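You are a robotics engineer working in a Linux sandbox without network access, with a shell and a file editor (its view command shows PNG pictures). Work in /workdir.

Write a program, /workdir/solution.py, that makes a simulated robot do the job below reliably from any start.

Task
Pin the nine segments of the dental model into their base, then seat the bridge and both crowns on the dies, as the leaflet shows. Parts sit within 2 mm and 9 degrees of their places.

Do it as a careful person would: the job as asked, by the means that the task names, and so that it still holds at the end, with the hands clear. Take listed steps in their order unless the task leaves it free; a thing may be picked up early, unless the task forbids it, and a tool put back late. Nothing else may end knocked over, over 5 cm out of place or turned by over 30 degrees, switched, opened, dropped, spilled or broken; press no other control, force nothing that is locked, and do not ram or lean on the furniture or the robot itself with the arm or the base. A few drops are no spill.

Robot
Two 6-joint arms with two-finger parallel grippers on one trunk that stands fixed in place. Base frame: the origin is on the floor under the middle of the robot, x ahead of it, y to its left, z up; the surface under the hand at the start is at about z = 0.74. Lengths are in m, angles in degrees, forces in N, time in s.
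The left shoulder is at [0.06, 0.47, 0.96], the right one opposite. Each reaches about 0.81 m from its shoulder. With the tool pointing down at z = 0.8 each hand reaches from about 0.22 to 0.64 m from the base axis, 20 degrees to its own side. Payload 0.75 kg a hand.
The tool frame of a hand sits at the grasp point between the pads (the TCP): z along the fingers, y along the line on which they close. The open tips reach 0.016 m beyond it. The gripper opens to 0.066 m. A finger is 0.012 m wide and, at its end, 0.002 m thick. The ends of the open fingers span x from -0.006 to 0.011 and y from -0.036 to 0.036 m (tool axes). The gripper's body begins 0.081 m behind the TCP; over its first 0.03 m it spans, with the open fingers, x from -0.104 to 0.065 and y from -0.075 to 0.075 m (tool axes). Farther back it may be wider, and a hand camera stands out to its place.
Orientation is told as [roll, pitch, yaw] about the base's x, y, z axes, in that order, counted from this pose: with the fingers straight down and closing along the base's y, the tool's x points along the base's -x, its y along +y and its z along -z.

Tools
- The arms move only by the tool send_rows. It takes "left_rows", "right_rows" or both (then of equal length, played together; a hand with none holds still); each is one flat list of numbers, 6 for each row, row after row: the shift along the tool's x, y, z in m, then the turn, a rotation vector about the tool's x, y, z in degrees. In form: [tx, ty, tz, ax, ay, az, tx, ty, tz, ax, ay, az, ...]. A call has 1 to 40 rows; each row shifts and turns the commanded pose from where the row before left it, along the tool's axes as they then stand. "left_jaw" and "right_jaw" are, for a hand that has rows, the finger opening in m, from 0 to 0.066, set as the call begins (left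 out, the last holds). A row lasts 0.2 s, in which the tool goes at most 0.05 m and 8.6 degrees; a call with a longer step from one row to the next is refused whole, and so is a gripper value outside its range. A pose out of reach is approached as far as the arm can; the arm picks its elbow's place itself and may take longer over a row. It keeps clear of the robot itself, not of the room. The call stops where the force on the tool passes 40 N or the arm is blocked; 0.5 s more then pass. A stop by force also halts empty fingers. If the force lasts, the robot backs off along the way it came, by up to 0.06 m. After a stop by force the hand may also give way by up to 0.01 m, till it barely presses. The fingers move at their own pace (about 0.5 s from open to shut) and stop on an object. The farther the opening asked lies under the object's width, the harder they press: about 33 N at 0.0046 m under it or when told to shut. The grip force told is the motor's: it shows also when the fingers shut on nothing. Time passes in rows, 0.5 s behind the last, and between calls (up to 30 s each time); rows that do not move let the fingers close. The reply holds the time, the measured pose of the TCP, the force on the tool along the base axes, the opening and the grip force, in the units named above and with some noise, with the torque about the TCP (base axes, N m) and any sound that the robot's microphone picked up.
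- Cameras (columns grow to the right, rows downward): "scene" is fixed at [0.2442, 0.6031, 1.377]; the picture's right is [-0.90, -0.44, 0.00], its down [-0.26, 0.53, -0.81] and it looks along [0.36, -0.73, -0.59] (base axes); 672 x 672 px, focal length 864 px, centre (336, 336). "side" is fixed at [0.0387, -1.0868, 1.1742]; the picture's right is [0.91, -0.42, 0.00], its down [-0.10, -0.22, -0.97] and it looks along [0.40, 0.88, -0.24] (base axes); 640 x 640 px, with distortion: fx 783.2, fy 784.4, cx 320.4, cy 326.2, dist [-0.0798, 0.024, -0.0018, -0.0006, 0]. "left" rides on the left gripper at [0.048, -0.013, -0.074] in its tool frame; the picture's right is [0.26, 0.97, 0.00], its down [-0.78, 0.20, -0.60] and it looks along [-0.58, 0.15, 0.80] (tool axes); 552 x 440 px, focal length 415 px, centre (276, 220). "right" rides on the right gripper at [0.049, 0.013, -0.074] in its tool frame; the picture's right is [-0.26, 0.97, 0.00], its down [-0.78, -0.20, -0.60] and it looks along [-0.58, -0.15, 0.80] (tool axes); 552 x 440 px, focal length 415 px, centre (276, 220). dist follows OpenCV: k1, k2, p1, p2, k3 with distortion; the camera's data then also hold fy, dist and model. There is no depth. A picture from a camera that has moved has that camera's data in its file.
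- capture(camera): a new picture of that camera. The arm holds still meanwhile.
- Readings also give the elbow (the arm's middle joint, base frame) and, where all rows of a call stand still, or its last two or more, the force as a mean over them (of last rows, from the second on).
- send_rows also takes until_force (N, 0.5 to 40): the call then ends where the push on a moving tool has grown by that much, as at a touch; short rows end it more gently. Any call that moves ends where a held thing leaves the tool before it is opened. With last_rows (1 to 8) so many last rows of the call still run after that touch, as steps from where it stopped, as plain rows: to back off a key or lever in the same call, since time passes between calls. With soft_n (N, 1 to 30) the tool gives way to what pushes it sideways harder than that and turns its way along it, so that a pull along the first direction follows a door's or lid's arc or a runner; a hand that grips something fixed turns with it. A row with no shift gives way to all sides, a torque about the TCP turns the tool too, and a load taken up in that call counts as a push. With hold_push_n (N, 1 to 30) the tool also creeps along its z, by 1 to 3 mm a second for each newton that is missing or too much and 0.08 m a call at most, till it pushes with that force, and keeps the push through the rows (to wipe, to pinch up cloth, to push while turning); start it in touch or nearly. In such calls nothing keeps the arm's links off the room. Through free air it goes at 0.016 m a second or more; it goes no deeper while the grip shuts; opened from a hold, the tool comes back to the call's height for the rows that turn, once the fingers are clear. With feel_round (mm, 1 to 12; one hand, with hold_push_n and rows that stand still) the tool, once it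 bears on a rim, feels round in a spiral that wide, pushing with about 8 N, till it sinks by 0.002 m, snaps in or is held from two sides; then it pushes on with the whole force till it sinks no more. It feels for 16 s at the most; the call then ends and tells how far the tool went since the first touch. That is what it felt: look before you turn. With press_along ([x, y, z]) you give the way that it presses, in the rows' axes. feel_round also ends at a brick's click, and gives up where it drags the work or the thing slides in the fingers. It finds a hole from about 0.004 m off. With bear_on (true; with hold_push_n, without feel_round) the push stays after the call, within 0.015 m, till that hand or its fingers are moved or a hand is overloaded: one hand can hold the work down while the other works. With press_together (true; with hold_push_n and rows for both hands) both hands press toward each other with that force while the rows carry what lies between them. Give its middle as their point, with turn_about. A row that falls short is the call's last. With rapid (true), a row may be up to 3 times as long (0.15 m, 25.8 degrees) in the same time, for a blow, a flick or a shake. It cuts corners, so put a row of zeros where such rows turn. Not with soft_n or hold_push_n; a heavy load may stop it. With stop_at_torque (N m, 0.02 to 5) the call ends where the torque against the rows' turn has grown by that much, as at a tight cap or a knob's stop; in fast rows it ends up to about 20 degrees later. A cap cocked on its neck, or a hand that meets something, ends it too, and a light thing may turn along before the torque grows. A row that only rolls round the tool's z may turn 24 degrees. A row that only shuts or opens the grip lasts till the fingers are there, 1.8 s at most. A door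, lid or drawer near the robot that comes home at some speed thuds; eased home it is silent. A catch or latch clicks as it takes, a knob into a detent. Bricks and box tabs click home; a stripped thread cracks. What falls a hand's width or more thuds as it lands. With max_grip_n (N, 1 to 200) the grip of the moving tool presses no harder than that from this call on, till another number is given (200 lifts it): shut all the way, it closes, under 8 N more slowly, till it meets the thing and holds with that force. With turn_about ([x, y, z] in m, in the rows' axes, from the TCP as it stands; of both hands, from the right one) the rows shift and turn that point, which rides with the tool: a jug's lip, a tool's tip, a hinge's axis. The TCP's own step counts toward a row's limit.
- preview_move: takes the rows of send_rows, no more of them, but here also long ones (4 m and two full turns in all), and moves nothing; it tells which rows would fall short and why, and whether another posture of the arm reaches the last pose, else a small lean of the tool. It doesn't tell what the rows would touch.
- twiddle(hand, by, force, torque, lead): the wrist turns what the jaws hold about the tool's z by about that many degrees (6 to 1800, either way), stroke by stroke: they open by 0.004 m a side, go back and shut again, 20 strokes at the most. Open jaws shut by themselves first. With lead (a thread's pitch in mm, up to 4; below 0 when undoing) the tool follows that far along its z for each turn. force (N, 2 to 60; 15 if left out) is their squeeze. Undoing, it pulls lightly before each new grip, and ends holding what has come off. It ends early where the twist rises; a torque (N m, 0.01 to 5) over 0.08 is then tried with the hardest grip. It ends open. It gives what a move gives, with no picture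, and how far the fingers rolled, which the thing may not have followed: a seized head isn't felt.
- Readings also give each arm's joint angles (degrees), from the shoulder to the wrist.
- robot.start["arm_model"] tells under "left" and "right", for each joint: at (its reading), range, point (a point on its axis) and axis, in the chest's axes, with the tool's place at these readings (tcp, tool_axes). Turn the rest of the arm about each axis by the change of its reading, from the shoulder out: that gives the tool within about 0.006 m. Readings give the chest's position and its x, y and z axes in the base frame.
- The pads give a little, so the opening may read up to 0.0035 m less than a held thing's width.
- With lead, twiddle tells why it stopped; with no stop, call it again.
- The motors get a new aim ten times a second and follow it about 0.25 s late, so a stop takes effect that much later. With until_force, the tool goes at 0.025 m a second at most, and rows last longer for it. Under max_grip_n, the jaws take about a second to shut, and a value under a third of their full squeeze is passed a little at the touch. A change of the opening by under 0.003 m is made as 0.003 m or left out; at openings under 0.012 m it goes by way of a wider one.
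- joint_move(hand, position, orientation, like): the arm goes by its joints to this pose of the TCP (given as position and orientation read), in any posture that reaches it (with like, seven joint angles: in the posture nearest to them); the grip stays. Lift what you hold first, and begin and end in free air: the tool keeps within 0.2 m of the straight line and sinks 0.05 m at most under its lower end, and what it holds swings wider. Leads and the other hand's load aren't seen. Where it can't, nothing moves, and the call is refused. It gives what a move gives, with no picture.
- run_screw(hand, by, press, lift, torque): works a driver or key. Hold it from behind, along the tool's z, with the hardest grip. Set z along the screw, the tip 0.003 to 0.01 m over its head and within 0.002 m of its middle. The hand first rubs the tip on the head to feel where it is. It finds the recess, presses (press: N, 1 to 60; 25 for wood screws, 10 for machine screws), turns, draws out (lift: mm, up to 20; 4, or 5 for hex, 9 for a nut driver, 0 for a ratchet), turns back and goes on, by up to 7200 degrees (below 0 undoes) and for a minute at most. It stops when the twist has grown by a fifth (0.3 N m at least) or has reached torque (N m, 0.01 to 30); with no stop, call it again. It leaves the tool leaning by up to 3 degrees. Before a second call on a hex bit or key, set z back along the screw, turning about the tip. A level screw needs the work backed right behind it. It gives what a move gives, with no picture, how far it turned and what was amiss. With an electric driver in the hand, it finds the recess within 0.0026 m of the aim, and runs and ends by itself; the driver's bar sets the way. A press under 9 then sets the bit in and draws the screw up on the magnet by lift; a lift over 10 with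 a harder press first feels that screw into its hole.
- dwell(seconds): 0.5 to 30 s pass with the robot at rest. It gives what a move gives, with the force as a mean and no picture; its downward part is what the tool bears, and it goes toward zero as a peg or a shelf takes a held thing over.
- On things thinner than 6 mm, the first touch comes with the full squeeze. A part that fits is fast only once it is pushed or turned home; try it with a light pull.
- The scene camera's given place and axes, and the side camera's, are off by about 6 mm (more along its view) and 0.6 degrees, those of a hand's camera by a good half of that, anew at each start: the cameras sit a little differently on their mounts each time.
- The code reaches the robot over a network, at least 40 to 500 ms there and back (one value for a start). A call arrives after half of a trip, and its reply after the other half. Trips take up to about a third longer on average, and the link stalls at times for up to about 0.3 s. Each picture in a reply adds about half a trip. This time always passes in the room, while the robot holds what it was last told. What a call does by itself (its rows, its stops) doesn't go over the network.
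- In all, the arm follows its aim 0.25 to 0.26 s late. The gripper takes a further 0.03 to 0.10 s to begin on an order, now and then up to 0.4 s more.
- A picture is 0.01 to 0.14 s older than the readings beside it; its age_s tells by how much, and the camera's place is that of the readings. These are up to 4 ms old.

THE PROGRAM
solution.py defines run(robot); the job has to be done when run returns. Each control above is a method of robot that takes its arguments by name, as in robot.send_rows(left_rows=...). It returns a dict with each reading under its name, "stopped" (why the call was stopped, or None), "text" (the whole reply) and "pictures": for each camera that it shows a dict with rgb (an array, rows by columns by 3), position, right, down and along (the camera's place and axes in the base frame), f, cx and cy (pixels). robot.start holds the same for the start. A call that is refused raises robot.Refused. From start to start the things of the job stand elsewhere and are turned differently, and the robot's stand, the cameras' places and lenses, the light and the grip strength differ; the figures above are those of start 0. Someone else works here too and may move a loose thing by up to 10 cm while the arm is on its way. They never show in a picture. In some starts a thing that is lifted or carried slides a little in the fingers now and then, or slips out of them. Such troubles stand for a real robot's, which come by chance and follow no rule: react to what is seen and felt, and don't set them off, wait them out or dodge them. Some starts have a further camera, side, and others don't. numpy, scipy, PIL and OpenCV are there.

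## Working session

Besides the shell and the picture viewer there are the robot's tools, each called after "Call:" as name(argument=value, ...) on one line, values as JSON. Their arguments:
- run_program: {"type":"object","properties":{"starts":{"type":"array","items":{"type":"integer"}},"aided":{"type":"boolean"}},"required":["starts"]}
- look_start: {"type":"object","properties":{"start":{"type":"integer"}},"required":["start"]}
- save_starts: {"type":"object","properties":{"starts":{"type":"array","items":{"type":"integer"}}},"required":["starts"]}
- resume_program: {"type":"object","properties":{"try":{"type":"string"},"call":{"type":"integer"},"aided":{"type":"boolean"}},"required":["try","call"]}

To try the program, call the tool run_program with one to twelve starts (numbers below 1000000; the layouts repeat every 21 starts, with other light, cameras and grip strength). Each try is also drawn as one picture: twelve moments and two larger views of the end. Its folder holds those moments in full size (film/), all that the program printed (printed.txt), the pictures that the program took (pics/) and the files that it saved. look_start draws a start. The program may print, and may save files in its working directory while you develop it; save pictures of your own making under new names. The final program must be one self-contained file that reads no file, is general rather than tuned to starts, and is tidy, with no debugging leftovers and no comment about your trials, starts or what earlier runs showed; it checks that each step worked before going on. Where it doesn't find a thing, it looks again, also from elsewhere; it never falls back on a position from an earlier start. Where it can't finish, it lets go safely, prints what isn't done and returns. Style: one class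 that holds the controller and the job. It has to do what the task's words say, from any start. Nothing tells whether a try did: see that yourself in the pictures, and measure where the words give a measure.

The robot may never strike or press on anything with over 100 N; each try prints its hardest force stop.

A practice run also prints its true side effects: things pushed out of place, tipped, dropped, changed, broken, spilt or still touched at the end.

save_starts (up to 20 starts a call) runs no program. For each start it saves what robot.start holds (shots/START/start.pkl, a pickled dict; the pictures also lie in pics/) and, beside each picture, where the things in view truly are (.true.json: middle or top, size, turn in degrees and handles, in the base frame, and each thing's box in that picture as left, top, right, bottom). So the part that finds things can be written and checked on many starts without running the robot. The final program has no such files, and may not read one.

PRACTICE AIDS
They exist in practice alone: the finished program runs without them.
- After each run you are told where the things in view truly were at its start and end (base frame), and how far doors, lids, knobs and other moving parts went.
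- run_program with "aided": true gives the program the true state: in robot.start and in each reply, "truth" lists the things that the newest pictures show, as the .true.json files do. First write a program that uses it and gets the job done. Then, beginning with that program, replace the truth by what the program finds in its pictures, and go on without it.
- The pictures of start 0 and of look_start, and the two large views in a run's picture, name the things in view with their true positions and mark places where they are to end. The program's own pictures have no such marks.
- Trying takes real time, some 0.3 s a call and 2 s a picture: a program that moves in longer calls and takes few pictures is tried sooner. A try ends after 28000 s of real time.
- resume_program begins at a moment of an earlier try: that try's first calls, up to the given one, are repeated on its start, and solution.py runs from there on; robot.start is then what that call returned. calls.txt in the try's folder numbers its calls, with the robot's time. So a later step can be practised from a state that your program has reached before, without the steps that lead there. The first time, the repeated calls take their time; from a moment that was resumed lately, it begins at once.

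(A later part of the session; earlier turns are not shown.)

```bash
cd /workdir && sed -n 480,900p job.py
```

```text
@lru_cache(maxsize=None)
def grips(name, rest):
    """The firm grips on a part in a rest: their cost, the tool's pose in the part's axes, and the width held."""
    lying = np.eye(4) if rest is None else rests(name)[rest]
    points, found = put(lying, SHAPES[name].points), []
    without_pins = points[SHAPES[name].points[:, 2] > -.1]
    for tool in holding_poses(name, rest):
        middle, width, skew = pinch(points, tool)
        if width > 2 and skew < 20 and pinch(without_pins, tool)[1] > width - .1:
            cost = (max(skew, pinch(points, raised(tool, -.7))[2]) / 8) ** 2 + unsteadiness(points, tool, width, rest is not None)
            if cost < 9:
                found.append(SimpleNamespace(cost=cost, tool=inverse(lying) @ tool @ at(0, middle, 0), width=width))
    return found


def steepness(grip):
    """A cost for how far the fingers lean from the handiest angle when the part is upright."""
    tilt = np.degrees(np.arccos(np.clip(-grip.tool[2, 2], -1, 1)))
    return abs(tilt - 32) / 12 + max(tilt - 45, 0) ** 2 / 25


def taker_for(grip, takers):
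    """Of some (cost, grip) pairs, the best by which a second hand can take a part that is held in a grip."""
    giver, best = cloud(whole_hand(grip.tool, grip.width + 6), 4), (np.inf, None)
    for cost, taker in takers:
        if cost + 1 < min(best[0], HOPELESS):
            rooms = [clearance(bodies, giver) for bodies in (fingers(taker.tool, taker.width + 8), [(taker.tool, PALM)])]
            cost += 14 / max(rooms[0] - 1, 1e-3) + 40 / max(rooms[1] - 8, 1e-3)
            best = min(best, (cost, taker), key=lambda option: option[0])
    return best


# ---------------------------------------------------------------------------------------------------- pictures

def camera_pose(shot):
    left, _, right = np.linalg.svd(np.array([shot['right'], shot['down'], shot['along']]).T)
    return pose(left @ right, np.array(shot['position']) * 1e3)


def project(picture, points):
    """Pixels of points in the camera's axes."""
    return points[..., :2] / np.maximum(points[..., 2:], 1.) * picture.focal + picture.centre


def rays_through(picture, pixels):
    return unit(np.c_[(pixels - picture.centre) / picture.focal, np.ones(len(pixels))])


def colours_at(image, pixels):
    pixels = pixels.astype(np.float32)
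    return cv2.remap(image, pixels[..., 0], pixels[..., 1], cv2.INTER_LINEAR, borderMode=cv2.BORDER_REPLICATE)


def in_view(picture, pixels, border=4):
    return np.all((pixels > border) & (pixels < picture.size - 1 - border), axis=-1)


def cast(bodies, origin, rays):
    """For each ray the first (body, piece) that it meets, (-1, -1) for none, and that piece's tint."""
    depths, hits, tints = np.full(len(rays), np.inf), np.full((len(rays), 2), -1), np.zeros((len(rays), 4))
    for number, (place, shape) in enumerate(bodies):
        start, directions = put(inverse(place), origin), rays @ place[:3, :3]
        for index, solid in enumerate(shape.solids):
            toward = solid.centre - start
            near = np.flatnonzero(toward @ toward - np.maximum(directions @ toward, 0) ** 2 < solid.radius ** 2)
            if len(near):
                found = entry(solid.planes, start, directions[near])
                first = (found > 0) & (found < depths[near])
                depths[near[first]], hits[near[first]], tints[near[first]] = found[first], (number, index), solid.tint
    return hits, tints


def agreement(changes, tints):
    """How far changes of colour go the expected ways."""
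    return (changes * tints[..., :3]).sum(-1) + np.abs(changes).mean(-1) * np.abs(tints[..., 3])


def find_edges(picture, pixels, normals, tints, reach):
    """How far along each normal the colour changes most steeply in the expected way, and whether it does at all."""
    steps = np.arange(-reach - 2, reach + 2.1, .5)
    colours = colours_at(picture.image, pixels[:, None] + normals[:, None] * steps[:, None])
    inner, outer = (colours[:, :-4] + colours[:, 1:-3]) / 2, (colours[:, 3:-1] + colours[:, 4:]) / 2
    # Ratios of colours hold in light and shade alike.
    gates = np.clip(agreement(np.log((inner + 10) / (outer + 10)), tints[:, None]) / .08, 0, 1)
    scores = np.linalg.norm(inner - outer, axis=2) * gates / np.minimum(5 + (inner + outer).mean(2) / 25, 11)
    # A glossy thing has glints within, so its outermost edge counts.
    peaks = np.pad((scores[:, 1:-1] >= scores[:, :-2]) & (scores[:, 1:-1] > scores[:, 2:]), ((0, 0), (1, 1)))
    clear = np.tanh(scores / 2.5) ** 2 * peaks
    outermost = clear * np.cumprod(1 - .8 * clear[:, ::-1], 1)[:, ::-1] / (1 - .8 * clear)
    merits = np.where(tints[:, 3:] != 0, outermost, scores) * np.exp(-.5 * (steps[2:-2] / (reach + 1)) ** 2)
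    best = np.clip(merits.argmax(1), 1, scores.shape[1] - 2)
    before, peak, after = (scores[np.arange(len(best)), best + i] for i in (-1, 0, 1))
    between = np.clip(.5 * (before - after) / np.minimum(before - 2 * peak + after, -1e-6), -1, 1)
    return steps[best + 2] + .5 * between, peak > 1


# ----------------------------------------------------------------------------------------------------- the job

FRAMES = [hand + kind for hand in SIDE for kind in ('', ' joints', ' camera')] + list(SHAPES)
SLOT = {name: slice(6 * i, 6 * i + 6) for i, name in enumerate(FRAMES)}
SWAY, IN_SLOT, IN_SEAT = spread(1., .3), spread((.2, .2, .1), (.5, .5, 1)), spread(.2, .7)
CRUISE, NEAR_EDGE, FAR_EDGE, ARM_SPAN = BENCH + 88, 160., 605., 760.
GENTLE, FIRM, EMPTY, SUPPORT_WIDTH = 7., 18., .8, 48.
# Where the right hand looks from afar (x, y, azimuth); the left one does the like on its side.
LOOKOUTS = ((500, -210, -5), (520, -90, 25), (450, -300, -20), (600, -200, 15), (300, -25, 80), (300, -250, -60),
            (350, -325, -60), (450, -475, -20), (450, -475, 0))
STROKE, HOVER, DRIFT, MEETING = 11., 1.4, .27, 70.


class Trouble(Exception):
    """A step did not work."""


class DentalJob:
    """The controller of both arms and the job that it does."""

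    def __init__(self, robot):
        self.robot = robot
        self.reply = robot.start
        self.random = np.random.default_rng(0)
        self.joints = {hand: read_joints(robot.start, hand) for hand in SIDE}
        self.offsets = {hand: np.zeros(6) for hand in SIDE}
        self.parent, self.local = {}, {}
        self.covariance = np.zeros((6 * len(FRAMES),) * 2)
        self.command, self.mount = {hand: forward(hand, self.joints[hand])[0] for hand in SIDE}, {}
        self.leaning = {hand: np.zeros(6) for hand in SIDE}
        self.trail = {hand: np.r_[SAG, FRICTION] for hand in SIDE}
        self.trail_doubt = {hand: np.diag(np.radians([.05] + [.25] * 5 + [.1, .2] + [.1] * 4) ** 2) for hand in SIDE}
        self.done, self.turned = set(), set()
        self.hand, self.mishaps = 'right', 0
        for hand in SIDE:
            self.mount[hand] = inverse(forward(hand, self.joints[hand])[0]) @ camera_pose(robot.start['pictures'][hand])
            self.assume(hand, None, np.eye(4), SWAY)
            self.assume(hand + ' camera', hand, self.mount[hand], spread((3, 3, 5), .2))
            self.covariance[SLOT[hand + ' joints'], SLOT[hand + ' joints']] = np.diag(np.radians([1.5, 1, 1, 3, 3, 1.5]) ** 2)

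    # ------------------------------------------------------------------------------------ where things are

    def assume(self, name, parent, place, covariance):
        """Forgets what was known of a frame and puts it at a place in its parent."""
        self.parent[name], self.local[name] = parent, place
        self.covariance[SLOT[name]] = self.covariance[:, SLOT[name]] = 0
        self.loosen(name, covariance)

    def loosen(self, name, covariance):
        self.covariance[SLOT[name], SLOT[name]] += covariance

    def assume_lying(self, name, place, shift, turn):
        """Puts a part loose on a level surface, with so much doubt about its place and yaw."""
        level = adjoint(inverse(place) @ at(*put(place, SHAPES[name].middle)))
        self.assume(name, None, place, level @ spread((shift, shift, .5), (2.5, 2.5, turn)) @ level.T)

    def slacken(self, name, degrees):
        """Allows for a thing's having turned so far: on the bench, about the pads, or in its holes."""
        if self.parent[name] is None:
            level = adjoint(pose(self.world(name)[:3, :3].T))
            self.loosen(name, level @ spread(np.array([.6, .6, 0]) * degrees, .4 * UP * degrees) @ level.T)
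        elif self.parent[name] in SIDE:
            to_pads = adjoint(inverse(self.local[name]) @ at(*NIB))
            self.loosen(name, to_pads @ spread(.06 * degrees, PARTS[name].give * degrees * [.4, 1, .4]) @ to_pads.T)
        else:
            self.loosen(name, spread(.15 * degrees, PARTS[name].give * degrees))

    def world(self, name):
        if name in SIDE:
            return forward(name, self.joints[name] + self.offsets[name])[0] @ self.local[name]
        return self.world(self.parent[name]) @ self.local[name] if self.parent[name] else self.local[name]

    def twists(self, name):
        """How each error of the estimate would move a frame."""
        twists = self.twists(self.parent[name]) if self.parent[name] else np.zeros((6, len(self.covariance)))
        twists[:, SLOT[name]] = adjoint(self.world(name))
        if name in SIDE:
            twists[:, SLOT[name + ' joints']] = forward(name, self.joints[name] + self.offsets[name])[1]
        return twists

    def relative_twists(self, name, viewer):
        return adjoint(inverse(self.world(name))) @ (self.twists(name) - self.twists(viewer))

    def hand_over(self, name, parent):
        """From now on the part moves with another parent."""
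        change = np.eye(len(self.covariance))
        change[SLOT[name]] = self.relative_twists(name, parent)
        self.covariance = change @ self.covariance @ change.T
        self.parent[name], self.local[name] = parent, inverse(self.world(parent)) @ self.world(name)

    def snapshot(self):
        return dict(self.parent), dict(self.local), dict(self.offsets), self.covariance.copy()

    def restore(self, snapshot, correction=None):
        self.parent, self.local, self.offsets, self.covariance = (kept.copy() for kept in snapshot)
        if correction is not None:
            self.local = {name: place @ step(correction[SLOT[name]]) for name, place in self.local.items()}
            self.offsets = {hand: old + correction[SLOT[hand + ' joints']] for hand, old in self.offsets.items()}

    def opening(self, hand):
        return self.reply[hand + '_grip_width'] * 1e3

    def held_by(self, hand):
        return [name for name in PARTS if self.parent.get(name) == hand]

    def things(self, without=()):
        """(pose, model) of all things that stand somewhere, the supports first."""
        return [(self.world(name), shape) for name, shape in SHAPES.items()
                if name in self.local and self.parent[name] not in SIDE and name not in without] + [(self.world('base'), FOOT)]

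    def obstacles(self, name):
        """Points on all that a hand must keep off near a part: the other things, the trunk, and a leaning wall
        wherever the leaflet could be."""
        y, z = box(range(-330, 331, 12), range(0, 280, 10), [0]).T[:2]
        leaflet = np.c_[max(self.world(name)[0, 3] + 25, FAR_EDGE) + .73 * z, y, BENCH + z]
        trunk = np.c_[np.full(len(y), NEAR_EDGE), y / 2, BENCH + z]
        return np.vstack([cloud(self.things(without=[name]), 2), leaflet, trunk])

    def bench_map(self, low, high):
        """A grid of points just over the bench and the supports, and for each the support's number (else -1)."""
        points = np.dstack(np.meshgrid(*map(np.arange, low, high, (2, 2)), [BENCH + 5], indexing='ij')).astype(float)
        numbers = np.full(points.shape[:2], -1)
        for number, (name, support) in enumerate(SUPPORTS.items()):
            over = covers(support.shape, put(inverse(self.world(name)), points))
            numbers[over], points[over, 2] = number, support.top + 5
        return points, numbers

    # ---------------------------------------------------------------------------------------------- seeing

    def capture(self, hand):
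        shot = self.robot.capture(camera=hand)['pictures'][hand]
        # The camera's place differs a little from the readings. A large difference means that a joint has slipped since.
        tool, twists, _ = forward(hand, self.joints[hand])
        drift = gap(tool, camera_pose(shot) @ inverse(self.mount[hand]))
        size = np.linalg.norm(drift[:3])
        self.mount[hand] = step(.3 * drift / max(size, 1)) @ self.mount[hand]
        slip = np.clip((size - .8) / .6, 0, 1) * adjoint(tool) @ drift
        self.joints[hand] = self.joints[hand] + np.linalg.lstsq(twists, slip, rcond=None)[0]
        self.loosen(hand, spread(.12, .05))
        return SimpleNamespace(hand=hand, camera=hand + ' camera', image=shot['rgb'].astype(np.float32), focal=shot['f'],
                               centre=np.array([shot['cx'], shot['cy']]) - .5, size=np.array(shot['rgb'].shape[1::-1]))

    def outline(self, picture, names):
        """Points where the named things' outlines should show in the picture, and the change of colour there."""
        scene = [(name, self.world(name), shape) for name, shape in SHAPES.items() if name in self.local]
        for hand in SIDE:
            body = fingers if hand == picture.hand else whole_hand
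            scene += [(hand, *piece) for piece in body(self.world(hand), self.opening(hand))]
        camera = self.world(picture.camera)
        found = []
        for number, (name, place, shape) in enumerate(scene):
            if name in names:
                view = inverse(camera) @ place
                points, turn = put(view, shape.points), view[:3, :3].T
                facing = [(points * (normals @ turn)).sum(1) < 0 for normals in (shape.normals, shape.next_normals)]
                rim = (facing[0] != facing[1]) & (points[:, 2] > 30) & in_view(picture, project(picture, points))
                if name in SIDE:
                    rim &= shape.points[:, 2] > -20
                points, runs = points[rim], shape.runs[rim] @ turn
                across = np.cross(points, runs)
                across *= np.sign((across * ((shape.normals + shape.next_normals)[rim] @ turn)).sum(1))[:, None]
                lengths = np.linalg.norm(project(picture, points + runs) - project(picture, points), axis=1)
                found.append(np.c_[points, across, lengths, np.full(len(points), number), shape.owners[rim]])
        found = np.vstack(found)
        points, across, owners = found[:, :3], found[:, 3:6], found[:, 7:].astype(int)
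        across = across / (np.linalg.norm(across[:, :2], axis=1, keepdims=True) + 1e-9)
        pixels, normals = project(picture, points), across[:, :2]
        probes = np.vstack([pixels + normals * out for out in (-2.5, -.4, 2.)])
        hits, tints = cast([body[1:] for body in scene], camera[:3, 3], rays_through(picture, probes) @ camera[:3, :3].T)
        hits, tints = hits.reshape(3, -1, 2), tints.reshape(3, -1, 4)
        hiding = np.array([name in SIDE and name not in names for name, _, _ in scene] + [False])
        change = np.c_[(tints[1] - tints[2])[:, :3], tints[1:, :, 3].max(0)]
        keep = (hits[1] == owners).all(1) & ~hiding[hits[..., 0]].any(0) & (tints[1] != tints[2]).any(1)
        points, across = points[keep], across[keep]
        slopes = picture.focal / points[:, 2:] * across @ camera[:3, :3].T
        return SimpleNamespace(
            names=np.array([name for name, _, _ in scene])[owners[keep, 0]], points=put(camera, points),
            pixels=pixels[keep], normals=normals[keep], weights=np.minimum(found[keep, 6] / 2, 1),
            tints=(change[keep] / np.abs(change[keep]).sum(1, keepdims=True) ** .5).astype(np.float32),
            slopes=np.c_[slopes, np.cross(put(camera, points), slopes)])

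    def search(self, names, pictures):
        """A correction that brings the first named thing, with those on it, near its outline in the pictures."""
        place = self.world(names[0])
        twists = self.relative_twists(names[0], pictures[0].camera)
        root = np.linalg.cholesky(twists @ self.covariance @ twists.T + spread(.01, .01))
        views, stiffness = [], np.zeros((6, 6))
        for picture in pictures:
            outline = self.outline(picture, names)
            if len(outline.points):
                some = self.random.choice(len(outline.points), 160, p=outline.weights / outline.weights.sum())
                to_camera, points = inverse(self.world(picture.camera)), outline.points[some]
                pixels = outline.pixels[some]
                moves = np.array([project(picture, put(to_camera, points + twist[:3] + np.cross(twist[3:], points))) - pixels
                                  for twist in (adjoint(place) @ root).T * .01]) / .01
                views.append((picture, pixels, outline.normals[some], outline.tints[some], moves.astype(np.float32)))
                stiffness += np.einsum('ink,jnk->ij', moves, moves) / 160 / len(pictures)
        widest = np.sqrt(np.linalg.eigvalsh(stiffness)[-1])
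        guesses = self.random.standard_normal((int(np.clip(400 * widest, 600, 9000)), 6)) * 1.5
        guesses[0] = 0
        for radius in (7, 5, 3.5, 2.5, 2, 1.5, 1.5)[0 if widest > 8 else 2:]:
            scores = -.004 * (guesses ** 2).sum(1)
            for picture, pixels, normals, tints, moves in views:
                image = cv2.GaussianBlur(picture.image, (0, 0), radius / 2.5)
                moved = pixels + np.tensordot(guesses, moves, 1)
                inner, outer = (colours_at(image, moved + normals * out) for out in (-radius, radius))
                contrast = agreement(inner - outer, tints) / ((inner + outer) @ np.full(3, 1 / 6, np.float32) + 25)
                scores += (np.tanh(contrast / .3).clip(-.3) * in_view(picture, moved, 0)).mean(1) / len(views)
            best = guesses[np.argsort(-scores)[:40]]
            scatter = np.linalg.cholesky(np.linalg.inv(2 * np.eye(6) + stiffness / (.4 * radius) ** 2))
            guesses = np.vstack([best, np.repeat(best, 20, 0) + self.random.standard_normal((800, 6)) @ scatter.T])
        return self.covariance @ twists.T @ np.linalg.solve(root.T, best[0])

    def shown(self, names, pictures):
        """The share of the named things' outlines that the pictures show where they are expected."""
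        found = total = 0.
        for picture in pictures:
            outline = self.outline(picture, names)
            if len(outline.points):
                misses, sharp = find_edges(picture, outline.pixels, outline.normals, outline.tints, 2)
                found += outline.weights @ (sharp & (np.abs(misses) < 1))
                total += outline.weights.sum()
        return found / max(total, 20)

    def weigh_edges(self, picture, names, reach, correction):
        """What the edges near the outlines tell of the estimate's errors: an information matrix and vector."""
        information, pull = np.zeros_like(self.covariance), np.zeros(len(self.covariance))
        outline = self.outline(picture, names)
        if not len(outline.points):
            return information, pull
        misses, sharp = find_edges(picture, outline.pixels, outline.normals, outline.tints, reach)
        weights = outline.weights * sharp / (1 + (misses / (.3 * reach + .1)) ** 2) ** 2 / .5 ** 2
        for name in set(outline.names):
            mine = outline.names == name
            rows = outline.slopes[mine] @ (self.twists(name) - self.twists(picture.camera))
            # Blur and tint may swell or shift an outline as a whole, which tells nothing of its pose.
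            bias = np.c_[np.ones(mine.sum()), outline.normals[mine]]
            weighted = weights[mine, None] * bias
            taken_up = np.linalg.solve(bias.T @ weighted + np.diag(np.array([.3, .15, .15]) ** -2), weighted.T)
            weighing = weights[mine] * rows.T - rows.T @ weighted @ taken_up
            information += weighing @ rows
            pull += weighing @ (misses[mine] + rows @ correction)
        return information, pull

    def observe(self, name, *pictures, least=.5):
        """Fits a thing, and the parts on it, to the pictures. Returns the share of the outline that was found;
        with less than the least share the estimate stays as it was and 0 is returned."""
        names = [name] + [part for part in PARTS if self.parent.get(part) == name]
        before = self.snapshot()
        correction = self.search(names, pictures)
        for reach in (4, 3, 2, 2, 2):
            self.restore(before, correction)
            information, pull = map(sum, zip(*(self.weigh_edges(each, names, reach, correction) for each in pictures)))
            covariance = np.linalg.solve(np.eye(len(pull)) + self.covariance @ information, self.covariance)
            correction = covariance @ pull
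        self.restore(before, correction)
        self.covariance = (covariance + covariance.T) / 2
        share = self.shown(names, pictures)
        if share < least:
            self.restore(before)
        return share * (share >= least)

    def best_fit(self, name, pictures, suppose, options, least=.5, enough=.8, handicap=0.):
        """Supposes one option after another and fits a thing to the pictures, till a fit is good enough. Keeps the
        best fit, giving later ones a handicap, and returns its share."""
        before = self.snapshot()
        best = -np.inf, 0., before
        for number, option in enumerate(options):
            self.restore(before)
            suppose(option)
            share = self.observe(name, *pictures, least=least)
            if share and share - handicap * number > best[0]:
                best = share - handicap * number, share, self.snapshot()
            if share > enough:
                break
        self.restore(best[2])
        return best[1]

    def follow(self, name, pictures):
        """Fits a thing to the pictures; if they don't agree well, allows for its having moved farther."""
        if name in SUPPORTS:
            limits = dict(least=.4, enough=.6, handicap=.09)
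        elif PARTS[name].dies:
            limits = dict(least=.3 if self.parent[name] else .2, enough=.7, handicap=.08)
        else:
            limits = dict(handicap=.035)
        return self.best_fit(name, pictures, lambda degrees: self.slacken(name, degrees), (0, 5, 14), **limits)

    def hangs_on(self, name, picture):
        """Tells whether a stand has come along with a part that was lifted off it."""
        part, before = PARTS[name], self.snapshot()
        hangs = self.follow(part.support, [picture]) < .6
        if hangs:
            doubt = adjoint(part.slot) @ spread(2, 8) @ adjoint(part.slot).T
            self.assume(part.support, None, self.world(name) @ inverse(part.slot), doubt)
            hangs = self.best_fit(part.support, [picture], lambda _: None, range(3), least=.85) > 0
        self.restore(before)
        return hangs

    def stump_shows(self, die, picture):
        """Tells whether the colour of a die's stump is seen where a crown should hide it."""
        shape, camera = SHAPES[die], self.world(picture.camera)
        points = put(self.world(die), (shape.points[shape.owners == len(shape.solids) - 1] + shape.solids[-1].centre) / 2)
        colours = np.log(colours_at(picture.image, project(picture, put(inverse(camera), points))[None])[0] + 10)
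        return np.mean(agreement(colours - colours.mean(1, keepdims=True), np.array(shape.solids[-1].tint)) > .3) > .4

    def likely_places(self, name, picture):
        """Where a support's footprint shows best in the picture, laid flat on the bench."""
        support, cell = SUPPORTS[name], 2.5
        solid = support.shape.solids[0]
        x, y = np.meshgrid(np.arange(240, 800, cell), np.arange(-500, 500, cell), indexing='ij')
        camera = self.world(picture.camera)
        points = np.dstack([x, y, np.full(x.shape, support.top + solid.corners[:, 2].mean())])
        pixels = project(picture, put(inverse(camera), points))
        rays = unit(points.reshape(-1, 3) - camera[:3, 3])
        hits, _ = cast(fingers(self.world(picture.hand), self.opening(picture.hand)), camera[:3, 3], rays)
        seen = cv2.erode((in_view(picture, pixels) & (hits[:, 0] < 0).reshape(x.shape)).astype(np.float32), np.ones((5, 5)))
        flat = colours_at(cv2.GaussianBlur(picture.image, (0, 0), .8), pixels)
        level = np.log(flat + 10) @ np.float32(support.hue)
        around = cv2.blur(level * seen, (13, 13)) / (cv2.blur(seen, (13, 13)) + 1e-3)
        level = np.tanh((level - around) / .25) * seen
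        scores = []
        for yaw in support.yaws:
            kernel = np.zeros((91, 91), np.float32)
```

```bash
cd /workdir && sed -n 900,1330p job.py
```

```text
            kernel = np.zeros((91, 91), np.float32)
            corners = put(at(0, 0, 0, yaw), solid.corners)[:, 1::-1] / cell + 45
            border = cv2.convexHull(corners.round().astype(np.int32))
            cv2.drawContours(kernel, [border], 0, 1, 2 if name == 'base' else cv2.FILLED)
            scores.append(cv2.filter2D(level.astype(np.float32), -1, kernel - cv2.blur(kernel, (9, 9))))
        best, turned = np.max(scores, 0), np.argmax(scores, 0)
        if name != 'base':
            best[y * SIDE[support.hand] < -40] = 0
        for other in SUPPORTS.keys() & self.local.keys() - {name}:
            best[covers(SHAPES[other], put(inverse(self.world(other)), points))] = 0
        for _ in range(7):
            spot = np.unravel_index(best.argmax(), best.shape)
            best[np.hypot(x - x[spot], y - y[spot]) < 25] = 0
            yield at(x[spot], y[spot], support.top, support.yaws[turned[spot]])

    def spot(self, name, picture):
        """Looks for a support all over the picture."""
        def suppose(place):
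            for part_name, part in PARTS.items():
                if part.support == name and part_name not in self.local:
                    self.assume(part_name, name, part.slot, IN_SLOT)
            self.assume(name, None, place, spread((25, 25, .5), (.1, .1, 5)))
            # The place was taken from this picture, so it shares the camera's error.
            twists = self.relative_twists(name, picture.camera)
            sight = unit(put(inverse(place), self.world(picture.camera)[:3, 3]))
            rows = np.vstack([np.cross(sight, np.eye(3)) @ twists[:3], twists[5] * 100])
            gain = self.covariance @ rows.T @ np.linalg.inv(rows @ self.covariance @ rows.T + 5 ** 2 * np.eye(4))
            self.covariance -= gain @ rows @ self.covariance
        return self.best_fit(name, [picture], suppose, list(self.likely_places(name, picture)), least=.6)

    def oddness(self, name, picture, points, numbers):
        """How far the picture shows a lone spot of a part's colour at each point of a map; NaN where it shows none of
        the surface there."""
        camera, other = self.world(picture.camera), OTHER[picture.hand]
        bodies = (self.things(without=[name]) + fingers(self.world(picture.hand), self.opening(picture.hand))
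                  + whole_hand(self.world(other), self.opening(other)))
        pixels = project(picture, put(inverse(camera), points))
        visible = in_view(picture, pixels)
        visible[visible] = cast(bodies, camera[:3, 3], unit(points[visible] - camera[:3, 3]))[0][:, 0] == numbers[visible]
        level = np.log(colours_at(cv2.GaussianBlur(picture.image, (0, 0), 1.2), pixels) + 10)
        change, seen = np.zeros_like(level), np.zeros(numbers.shape, np.float32)
        for number in np.unique(numbers):
            mask = cv2.erode(np.float32(visible & (numbers == number)), np.ones((5, 5)))
            around = cv2.blur(level * mask[..., None], (25, 25)) / (cv2.blur(mask, (25, 25))[..., None] + 1e-4)
            change += mask[..., None] * (level - around) * (1 if number < 0 else .3)
            seen += mask
        odd = cv2.blur(agreement(change, np.float32(SHAPES[name].solids[0].tint)), (3, 3))
        clutter = np.maximum(odd, .35 * cv2.blur(np.abs(change).mean(2), (3, 3)))
        ring = cv2.circle(np.zeros((35, 35), np.uint8), (17, 17), 16, 1, 2)
        return np.where(seen, cv2.dilate(odd, np.ones((5, 5))) - cv2.dilate(clutter, ring), np.nan)

    def gloss(self, name, picture):
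        """A merit for how far the picture is busy with glints within a part's outline, and dark in its mouths."""
        place, camera = self.world(name), self.world(picture.camera)
        middle = project(picture, put(inverse(camera) @ place, SHAPES[name].middle))
        pixels = middle + box(range(-48, 49, 2), range(-48, 49, 2), [0])[:, :2]
        hits, tints = cast([(place, SHAPES[name])], camera[:3, 3], rays_through(picture, pixels) @ camera[:3, :3].T)
        level, peak = (np.log(colours_at(image, pixels[None])[0] + 10).mean(1)
                       for image in (picture.image, cv2.dilate(picture.image, np.ones((3, 3)))))
        busy, dark = np.tanh((peak - level) / .15) - .5, np.tanh((np.median(level) - peak - .3) / .2)
        return .4 * busy @ (hits[:, 0] == 0) + .3 * dark @ (tints == TINT['dark']).all(1)

    def try_places(self, name, picture, places, shift, turn):
        """Fits a loose part to a picture from each of some places. Returns the merits and poses of the fits."""
        part, before, merits, glosses, fits = PARTS[name], self.snapshot(), [], [], []
        for place in places:
            self.assume_lying(name, place, shift, turn)
            share = self.observe(name, picture, least=0)
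            fits.append(self.world(name))
            free = clearance(self.things(without=[name]), put(fits[-1], part.shape.points[::5]) + 2 * UP) > 0
            merits.append((share * free - part.least_share) * self.outline(picture, [name]).weights.sum())
            glosses.append(self.gloss(name, picture) if part.dies else 0.)
            self.restore(before)
        return np.add(merits, glosses) - max(glosses), np.array(fits)

    # ---------------------------------------------------------------------------------------------- moving

    def note(self, reply):
        """Takes in new readings. What was learnt of an arm in one posture fades as it moves to another."""
        self.reply = reply
        for hand in SIDE:
            joints = read_joints(reply, hand)
            travel, self.joints[hand] = np.abs(joints - self.joints[hand]), joints
            keep = np.exp(-max(travel.sum() - .006, 0) / 3)
            self.local[hand] = step(keep * gap(np.eye(4), self.local[hand]))
            self.covariance[SLOT[hand]] *= keep
            self.covariance[:, SLOT[hand]] *= keep
            self.loosen(hand, (1 - keep ** 2) * SWAY)
            self.trail_doubt[hand] += np.diag(min(travel.max(), .4) ** 1.4 * np.r_[.004, [.016] * 5, [.004] * 6]) ** 2

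    def joints_for(self, hand, tool):
        """The readings at which the tool truly has this pose."""
        joints = solve_arm(hand, tool @ inverse(self.local[hand]))
        if joints is None:
            raise Trouble(f'a pose is out of the {hand} arm\'s reach')
        return joints - self.offsets[hand]

    def lead(self, hand, goal, ways):
        """The command that holds the joints at a goal against their weight, and against friction along the ways."""
        command = goal + trail_terms(hand, goal, ways) @ self.trail[hand]
        command[2] = max(command[2], np.radians(14))
        return command

    def learn_trail(self, hand, start, ways):
        """Notes how far the joints that slid stayed behind their command."""
        joints, doubt = self.joints[hand], self.trail_doubt[hand]
        rows = trail_terms(hand, joints, ways)
        surprise = solve_arm(hand, self.command[hand]) - joints - rows @ self.trail[hand]
        slid = (np.abs(ways) == 1) & ((ways * (joints - start) > np.radians(.15)) | (ways * surprise > 0))
        tool, twists, _ = forward(hand, joints)
        scatter = np.linalg.solve(adjoint(inverse(tool)) @ twists, spread(.45, .2) ** .5)[slid]
        rows, noise = rows[slid], scatter @ scatter.T + np.radians(.025) ** 2 * np.eye(slid.sum())
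        gain = doubt @ rows.T @ np.linalg.inv(rows @ doubt @ rows.T + noise)
        self.trail[hand] += gain @ surprise[slid]
        doubt -= gain @ rows @ doubt

    def order(self, control, **arguments):
        """Calls one of the robot's controls and takes in its reply."""
        try:
            self.note(control(**arguments))
        except self.robot.Refused as refusal:
            raise Trouble(f'a move was refused ({refusal})') from None
        if self.reply['stopped']:
            self.command = {hand: forward(hand, self.joints[hand])[0] for hand in SIDE}
            raise Trouble(f'a move was stopped ({self.reply["stopped"]})')

    def set_jaws(self, hand, opening, rows=3, **options):
        self.order(self.robot.send_rows, **{hand + '_rows': [0.] * 6 * rows, hand + '_jaw': opening / 1e3}, **options)

    def shut(self, hand, force):
        """Shuts the jaws, or changes their squeeze. The plaster is brittle: it stands only one firm grip."""
        self.set_jaws(hand, 0, rows=8, max_grip_n=force)

    def command_joints(self, hand, joints):
        """Sets an arm's command: by the joints, which is the more exact, or by rows where the hands are to meet."""
        tool, before = forward(hand, joints)[0], self.command[hand]
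        position = (tool[:3, 3] / 1e3).round(4).tolist()
        orientation = Rotation.from_matrix(tool[:3, :3] @ DOWN).as_euler('xyz', degrees=True).round(1).tolist()
        tool = self.command[hand] = tool_from(position, orientation)
        if min(np.linalg.norm((each - self.command[OTHER[hand]])[:3, 3]) for each in (before, tool)) > MEETING:
            self.order(self.robot.joint_move, hand=hand, position=position, orientation=orientation,
                       like=np.insert(np.degrees(joints), 2, 0).tolist())
            return
        way, rows = gap(before, tool), []
        count = int(max(np.linalg.norm(way[:3]) / 12, np.degrees(np.linalg.norm(way[3:])) / 4)) + 2
        for start, end in zip(range(count), range(1, count + 1)):
            rows += list(gap(step(way * start / count), step(way * end / count)) * np.repeat([1e-3, np.degrees(1)], 3))
        self.order(self.robot.send_rows, **{hand + '_rows': rows})

    def swing(self, hand, tool):
        """A move by the joints through free air."""
        goal = self.joints_for(hand, tool)
        self.leaning[hand] = np.sign(goal - self.joints[hand])
        self.command_joints(hand, self.lead(hand, goal, self.leaning[hand]))

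    def move(self, hand, tool, learn=False):
        """A short straight move. Where the shoulder has to turn back, the joints first take up their slack, so that
        all set off together."""
        start, goal = self.joints[hand], self.joints_for(hand, tool)
        ways = np.clip((goal - start) / DECISIVE * 8, -1, 1)
        if ways[1] * self.leaning[hand][1] < -.5:
            self.command_joints(hand, self.lead(hand, start, ways * [.5, .75, .2, 0, 0, 0]))
        self.command_joints(hand, self.lead(hand, goal, ways))
        self.leaning[hand] = ways
        if learn:
            if np.linalg.norm(put(self.world(hand), NIB) - put(tool, NIB)) > 9:
                raise Trouble(f'the {hand} hand is held up')
            self.learn_trail(hand, start, ways)

    def turn_joints(self, hand, turns):
        """Turns some joints a little. The others get a command amid their friction, where its scatter is not felt."""
        self.leaning[hand] = np.where(turns, np.sign(turns), -.2 * self.leaning[hand])
        self.command_joints(hand, self.lead(hand, self.joints[hand] + turns, self.leaning[hand]))

    def rates(self, hand, point):
        """How a point of the hand moves and turns with each joint."""
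        return adjoint(at(*-point)) @ forward(hand, self.joints[hand] + self.offsets[hand])[1]

    def way_up(self, hand, tool, pivot, rise):
        """The tool's twist for a rise of the pivot, with just so much of a turn about it that no joint rests on
        the way: a resting joint sticks, and would keep its error."""
        turns = np.radians(.4) * np.array(list(product(range(-6, 7), repeat=3)))
        ways, joints = np.c_[np.tile(rise, (len(turns), 1)), turns] @ adjoint(at(*pivot)).T, self.joints_for(hand, tool)
        changes = ways @ np.linalg.inv(forward(hand, joints)[1]).T
        stretch = np.maximum(np.degrees(joints + changes)[:, 1] - 65, 0)
        best = np.argmax(np.abs(changes / DECISIVE).min(1).clip(max=1.3) - 10 * np.linalg.norm(turns, axis=1) - stretch / 4)
        return adjoint(inverse(tool)) @ ways[best]

    def stroke(self, hand, tool, way):
        """Goes up the way and down it to a pose. Like strokes trail alike, so each teaches the next."""
        self.move(hand, tool @ step(way), learn=np.linalg.norm(gap(self.world(hand), tool)[:3]) < 5)
        self.move(hand, tool, learn=True)
        return np.linalg.norm(put(self.world(hand), NIB) - put(tool, NIB))

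    def lift(self, hand, height):
        start = self.world(hand)
        for rise in (12, height):
            self.move(hand, within_reach(hand, raised(start, rise), 4))

    def apart(self, hand, tools, other_tool):
        """The least room between the hands, truly and by their readings, which the robot's own guard goes by."""
        def read(side, tool):
            return forward(side, self.joints_for(side, tool))[0]
        room = np.inf
        for mine, other in ((tools, other_tool), ([read(hand, tool) for tool in tools], read(OTHER[hand], other_tool))):
            body = [piece for tool in mine for piece in whole_hand(tool, 30)]
            room = min(room, clearance(body, cloud(whole_hand(other, 66), 6)))
        return room

    def route(self, hand, tool):
        """Stops on a way to a pose that leads over the top of everything on the bench."""
        def high(place):
            return within_reach(hand, raised(place, max(0., CRUISE - self.lowest(hand, place))), 12)

        def off_trunk(place):
            x, y, _ = cloud(whole_hand(place, 66), 4).T
            return at(max(0., NEAR_EDGE + 45 - x[np.abs(y) < 260].min(initial=np.inf)), 0, 0) @ place
        start = self.world(hand)
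        first, last = (self.joints_for(hand, high(place)) + self.offsets[hand] for place in (start, tool))
        count = int(np.degrees(np.abs(last - first) * [1, 1, 1, 1, 1, .5]).max() / 22) + 1
        stops = [high(forward(hand, joints)[0] @ self.local[hand]) for joints in np.linspace(first, last, count + 1)]
        stops[1:-1] = map(off_trunk, stops[1:-1])
        rising, sinking = stops[0][2, 3] > start[2, 3] + 8, stops[-1][2, 3] > tool[2, 3] + 8
        return stops[:int(rising)] + stops[1:count + int(sinking)] + [tool]

    def travel(self, hand, tool, opening=None, meeting=False):
        """Goes to a pose and sets the jaws on the way; the other hand makes way unless the two are to meet."""
        stops, other = self.route(hand, tool), OTHER[hand]
        if not meeting and clearance([piece for stop in stops for piece in whole_hand(stop, 66)],
                                     cloud(whole_hand(self.world(other), 66), 6)) < 18:
            for stop in self.route(other, self.lookout(other)):
                self.swing(other, stop)
        for stop in stops[:-1]:
            self.swing(hand, stop)
        if opening is not None and abs(opening - self.opening(hand)) > 3:
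            self.set_jaws(hand, opening)
        self.swing(hand, tool)
        self.order(self.robot.dwell, seconds=.5)

    def lowest(self, hand, tool):
        """How low a hand in a pose reaches, with what it holds."""
        held = [(raised(tool @ self.local[name], 6), SHAPES[name]) for name in self.held_by(hand)]
        return cloud(whole_hand(tool, 30) + held)[:, 2].min()

    # -------------------------------------------------------------------------------------------- planning

    def looking_at(self, hand, target, azimuth, tilt, distance, low=8.):
        """The tool pose that shows the target a little beyond the middle of the picture, clear of the fingers."""
        ahead = put(self.local[hand + ' camera'], distance * np.array([0, -np.sin(np.radians(low)), np.cos(np.radians(low))]))
        tools = [pose(rotation, target - rotation @ ahead) for rotation in (aimed(azimuth, lean) for lean in range(tilt, 46, 3))]
        return next((tool for tool in tools if reach_left(hand, tool) > 25), tools[-1])

    def strain(self, hand, tools):
        """A cost that rises toward the ends of the arm's reach and the wrist's straight posture."""
        cost = 0.
        for tool in tools:
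            joints = solve_arm(hand, tool) if reach_left(hand, tool) > 3 else None
            if joints is None:
                return np.inf
            _, upper, bend, _, wrist, roll = np.degrees(joints - self.offsets[hand])
            if upper > 67 or not 18 < bend < 133 or wrist > 117 or abs(roll) > 160:
                return np.inf
            cost = max(cost, 60 / reach_left(hand, tool) + max(0., 25 - wrist) / 4 + max(0., upper - 63) / 3
                       + max(0., bend - 122) / 4)
        return cost

    def reaching(self, hand, grip, *places):
        """The strain of holding a part in each of some places, and over them."""
        return self.strain(hand, [raised(place @ grip.tool, height) for place in places for height in (0, 40)])

    def choices(self, name, hand, rest, *sources):
        """(cost, grip) of the grips on a part in a rest with which a hand reaches its seat and the sources, best first."""
        seat, options = self.world('base') @ PARTS[name].seat, []
        for grip in grips(name, rest):
            cost = grip.cost + steepness(grip)
            if cost < HOPELESS:
                options.append((cost + self.reaching(hand, grip, seat, *sources) + self.whim(), grip))
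        return sorted(options, key=lambda option: option[0])

    def whim(self):
        """After mishaps chance has a say in all plans, so that the same is not tried again and again."""
        return min(self.mishaps, 3) * self.random.random()

    def crowding(self, name, grip, points):
        """A cost for the room that a grip lacks at the part's seat."""
        tool = self.world('base') @ PARTS[name].seat @ grip.tool
        if put(grip.tool, FINGERTIP)[:, 2].min() < .5 or overlap([(tool, PALM)], points, 6) > 0:
            return np.inf
        height, depth = release_height(tool, grip.width, points), PARTS[name].depth
        return (6 * max(height - 1, 0) + 150 * max(height - .66 * depth, 0)) / depth

    def open_width(self, name, grip):
        return loosened(grip.width) if self.parent[name] == 'base' else min(grip.width + 15, 66)

    def has_room(self, tool, opening, points):
        return overlap(fingers(tool, opening), points, .5) < 0 and overlap([(tool, PALM)], points, 6) < 0

    def plan_grip(self, name, source=None):
        """The best hand and grip for both taking and setting a part; the cost is infinite if there is none."""
        source, points = self.world(name) if source is None else source, self.obstacles(name)
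        best = SimpleNamespace(cost=np.inf, hand=PARTS[name].hand, grip=None)
        for hand in [PARTS[name].hand] if self.parent[name] == PARTS[name].support else SIDE:
            for cost, grip in self.choices(name, hand, rest_of(name, source), source):
                if cost >= best.cost:
                    break
                cost += self.crowding(name, grip, points)
                if cost < best.cost and self.has_room(source @ grip.tool, self.open_width(name, grip), points):
                    best = SimpleNamespace(cost=cost, hand=hand, grip=grip)
        return best

    def setters(self, name, hand, rest, points, count):
        """(cost, grip) of a hand's best grips for setting a part that it takes from a rest."""
        options = []
        for cost, grip in self.choices(name, hand, rest):
            if cost > HOPELESS or sum(price < cost + 1 for price, _ in options) >= count:
                break
            options.append((cost + self.crowding(name, grip, points), grip))
        return sorted(options, key=lambda option: option[0])[:count]

    def takers(self, name, hand, points):
        """The ways in which a hand could take a part from the other and set it. Crowns are too small for that."""
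        return [] if PARTS[name].dies else self.setters(name, hand, None, points, 80)[::4]

    def prospects(self, name, points):
        """For each rest of a part (cost, hand, grip) of the best ways to get it from there into its seat."""
        found = [[] for _ in rests(name)]
        for hand in SIDE:
            takers = self.takers(name, OTHER[hand], points)
            for options, rest in zip(found, (rest_of(name, place) for place in rests(name))):
                firmest = sorted(grips(name, rest), key=lambda grip: grip.cost)[:60:3]
                passes = [(grip.cost + taker_for(grip, takers)[0] + PASSING, grip) for grip in firmest]
                options += [(cost, hand, grip) for cost, grip in self.setters(name, hand, rest, points, 6) + passes
                            if cost < HOPELESS]
        return found

    def plan_lay(self, name, holds):
        """Picks one of some (hand, grip) pairs, and a tool pose at which to let a part go on a free spot of the bench,
        so that it comes to lie the best way for being taken again."""
        shape, points = SHAPES[name], self.obstacles(name)
        yards = [yard for yard in box(range(270, 451, 30), range(-420, 421, 60), [BENCH])
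                 if np.linalg.norm((points - yard)[:, :2], axis=1).min() > 70]
        onward, best = self.prospects(name, points), SimpleNamespace(cost=np.inf)
        for _ in range(6000):
            hand, grip = holds[self.random.integers(len(holds))]
            tool = pose(aimed(self.random.uniform(0, 360), self.random.uniform(-40, 75)))
            place = tool @ inverse(grip.tool)
            heights = [cloud(bodies)[:, 2].min() for bodies in (
                [(place, shape)], fingers(raised(tool, 1), grip.width + 14), [(raised(tool, -6), PALM)])]
            spot = yards[self.random.integers(len(yards))] - [*put(place, shape.middle)[:2], min(heights) - 2]
            tool, place = at(*spot) @ tool, at(*spot) @ place
            number, rest, sureness = settle(name, place)
            cost = grip.cost + (heights[0] - min(heights)) / 3 + 5 * (1 - sureness) + self.strain(hand, [tool, raised(tool, 40)])
            if cost < best.cost:
                # A rest from which the seat can't be reached is still the better the more upright it is.
                cost += min([HOPELESS + 10 * (1 - rest[2, 2])]
                            + [price + self.reaching(side, each, rest) for price, side, each in onward[number]])
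            if cost < best.cost and self.has_room(tool, grip.width + 14, points):
                best = SimpleNamespace(cost=cost, hand=hand, grip=grip, tool=tool, rest=rest)
        if best.cost == np.inf:
            raise Trouble(f'there is no place to lay the {name} down')
        return best

    def plan_pick(self, name):
        """The hand and grip with which to take a loose part: to set it, else to pass it to the other hand, else to
        lay it down in a better way."""
        source, points, best = self.world(name), self.obstacles(name), self.plan_grip(name)
        if best.cost < AWKWARD:
            return best
        holds = [(grip.cost + self.reaching(hand, grip, source) + self.whim(), hand, grip)
                 for hand, grip in product(SIDE, grips(name, rest_of(name, source)))]
        holds = [(cost, hand, grip) for cost, hand, grip in sorted(holds, key=lambda hold: hold[0])
                 if cost < HOPELESS and self.has_room(source @ grip.tool, self.open_width(name, grip), points)][:100]
        takers = {hand: self.takers(name, OTHER[hand], points) for hand in SIDE}
        for cost, hand, grip in holds:
            cost += taker_for(grip, takers[hand])[0] + PASSING
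            if cost < best.cost:
                best = SimpleNamespace(cost=cost, hand=hand, grip=grip)
        if best.cost < HOPELESS:
            return best
        if not holds:
            raise Trouble(f'there is no way to hold the {name}')
        return self.plan_lay(name, [(hand, grip) for cost, hand, grip in holds if cost < holds[0][0] + 4])

    def plan_meeting(self, name, tools):
        """A place in the air for a part at which each hand, from its own side, can have its pose on it."""
        points, options = self.obstacles(name), []
        for rotation in Rotation.random(6000, self.random).as_matrix():
            place = pose(rotation, self.random.uniform((340, -90, 900), (480, 90, 990)))
            wrists = {hand: put(place @ tool, -WRIST * UP) for hand, tool in tools.items()}
            if wrists['left'][1] - wrists['right'][1] > 170:
                options.append((sum(self.strain(hand, [place @ tool, place @ at(0, 0, 30) @ tool @ at(0, 0, -80)])
                                    for hand, tool in tools.items()) - rotation[2, 2], place))
        for cost, place in sorted(options, key=lambda option: option[0]):
            if cost < np.inf and all(self.has_room(place @ tool @ at(0, 0, -60), 40, points) for tool in tools.values()):
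                return place
        raise Trouble(f'there is no place at which to pass the {name} over')

    def plan_turn(self, name):
        """A place for a support, a little turned and shifted, at which its parts are best in reach, and a grip
        across the support that brings it there."""
        hand, shape, start = SUPPORTS[name].hand, SHAPES[name], self.world(name)
        parts = [part for part in PARTS if self.parent[part] == name]
        others = self.things(without=[name, *parts])

        def room(place):
            points = put(place, shape.points[::3])
            return np.minimum([clearance(others, points), FAR_EDGE - points[:, 0].max()], 15)
        options = []
        for turn, (x, y) in product((-20, -10, 0, 10, 20), product((-22, 0, 22), repeat=2)):
            place = at(x, y, 0) @ start @ at(0, 0, 0, turn)
            if np.all(room(place) >= room(start)):
                costs = [self.choices(part, hand, None, place @ self.local[part])[0][0] for part in parts]
                options.append((sum(costs) + abs(turn) / 50 + np.hypot(x, y) / 100, place))
        points = cloud(others, 3)
        handles = [at(0, 0, BENCH + 3 - start[2, 3]) @ pose(aimed(azimuth, tilt)) @ at(*-NIB)
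                   for azimuth, tilt in product((0, 180), (15, 25, 35))]
        for cost, place in sorted(options, key=lambda option: option[0]):
            strains = [self.strain(hand, [raised(each @ handle, z) for each in (start, place) for z in (0, 40)])
                       if all(overlap(whole_hand(each @ handle, 66), points, 2) < 0 for each in (start, place)) else np.inf
                       for handle in handles]
            if cost + min(strains) < np.inf:
                return place, handles[np.argmin(strains)]
        self.turned.add(name)
        raise Trouble(f'there is no better place for the {name}')

    def plan_view(self, hand, name, place, tilts, other_eye=None, other_tool=None):
        """A pose from which a hand has a clear view of a part in a place: from another side than the other eye, and
        past the other hand at its work."""
        shape, points = SHAPES[name], self.obstacles(name)[::3]
        target, marks = put(place, shape.middle), put(place, shape.points[shape.points[:, 2] >= 0][::25])
        work = [] if other_tool is None else [other_tool, raised(other_tool, 45)]
```

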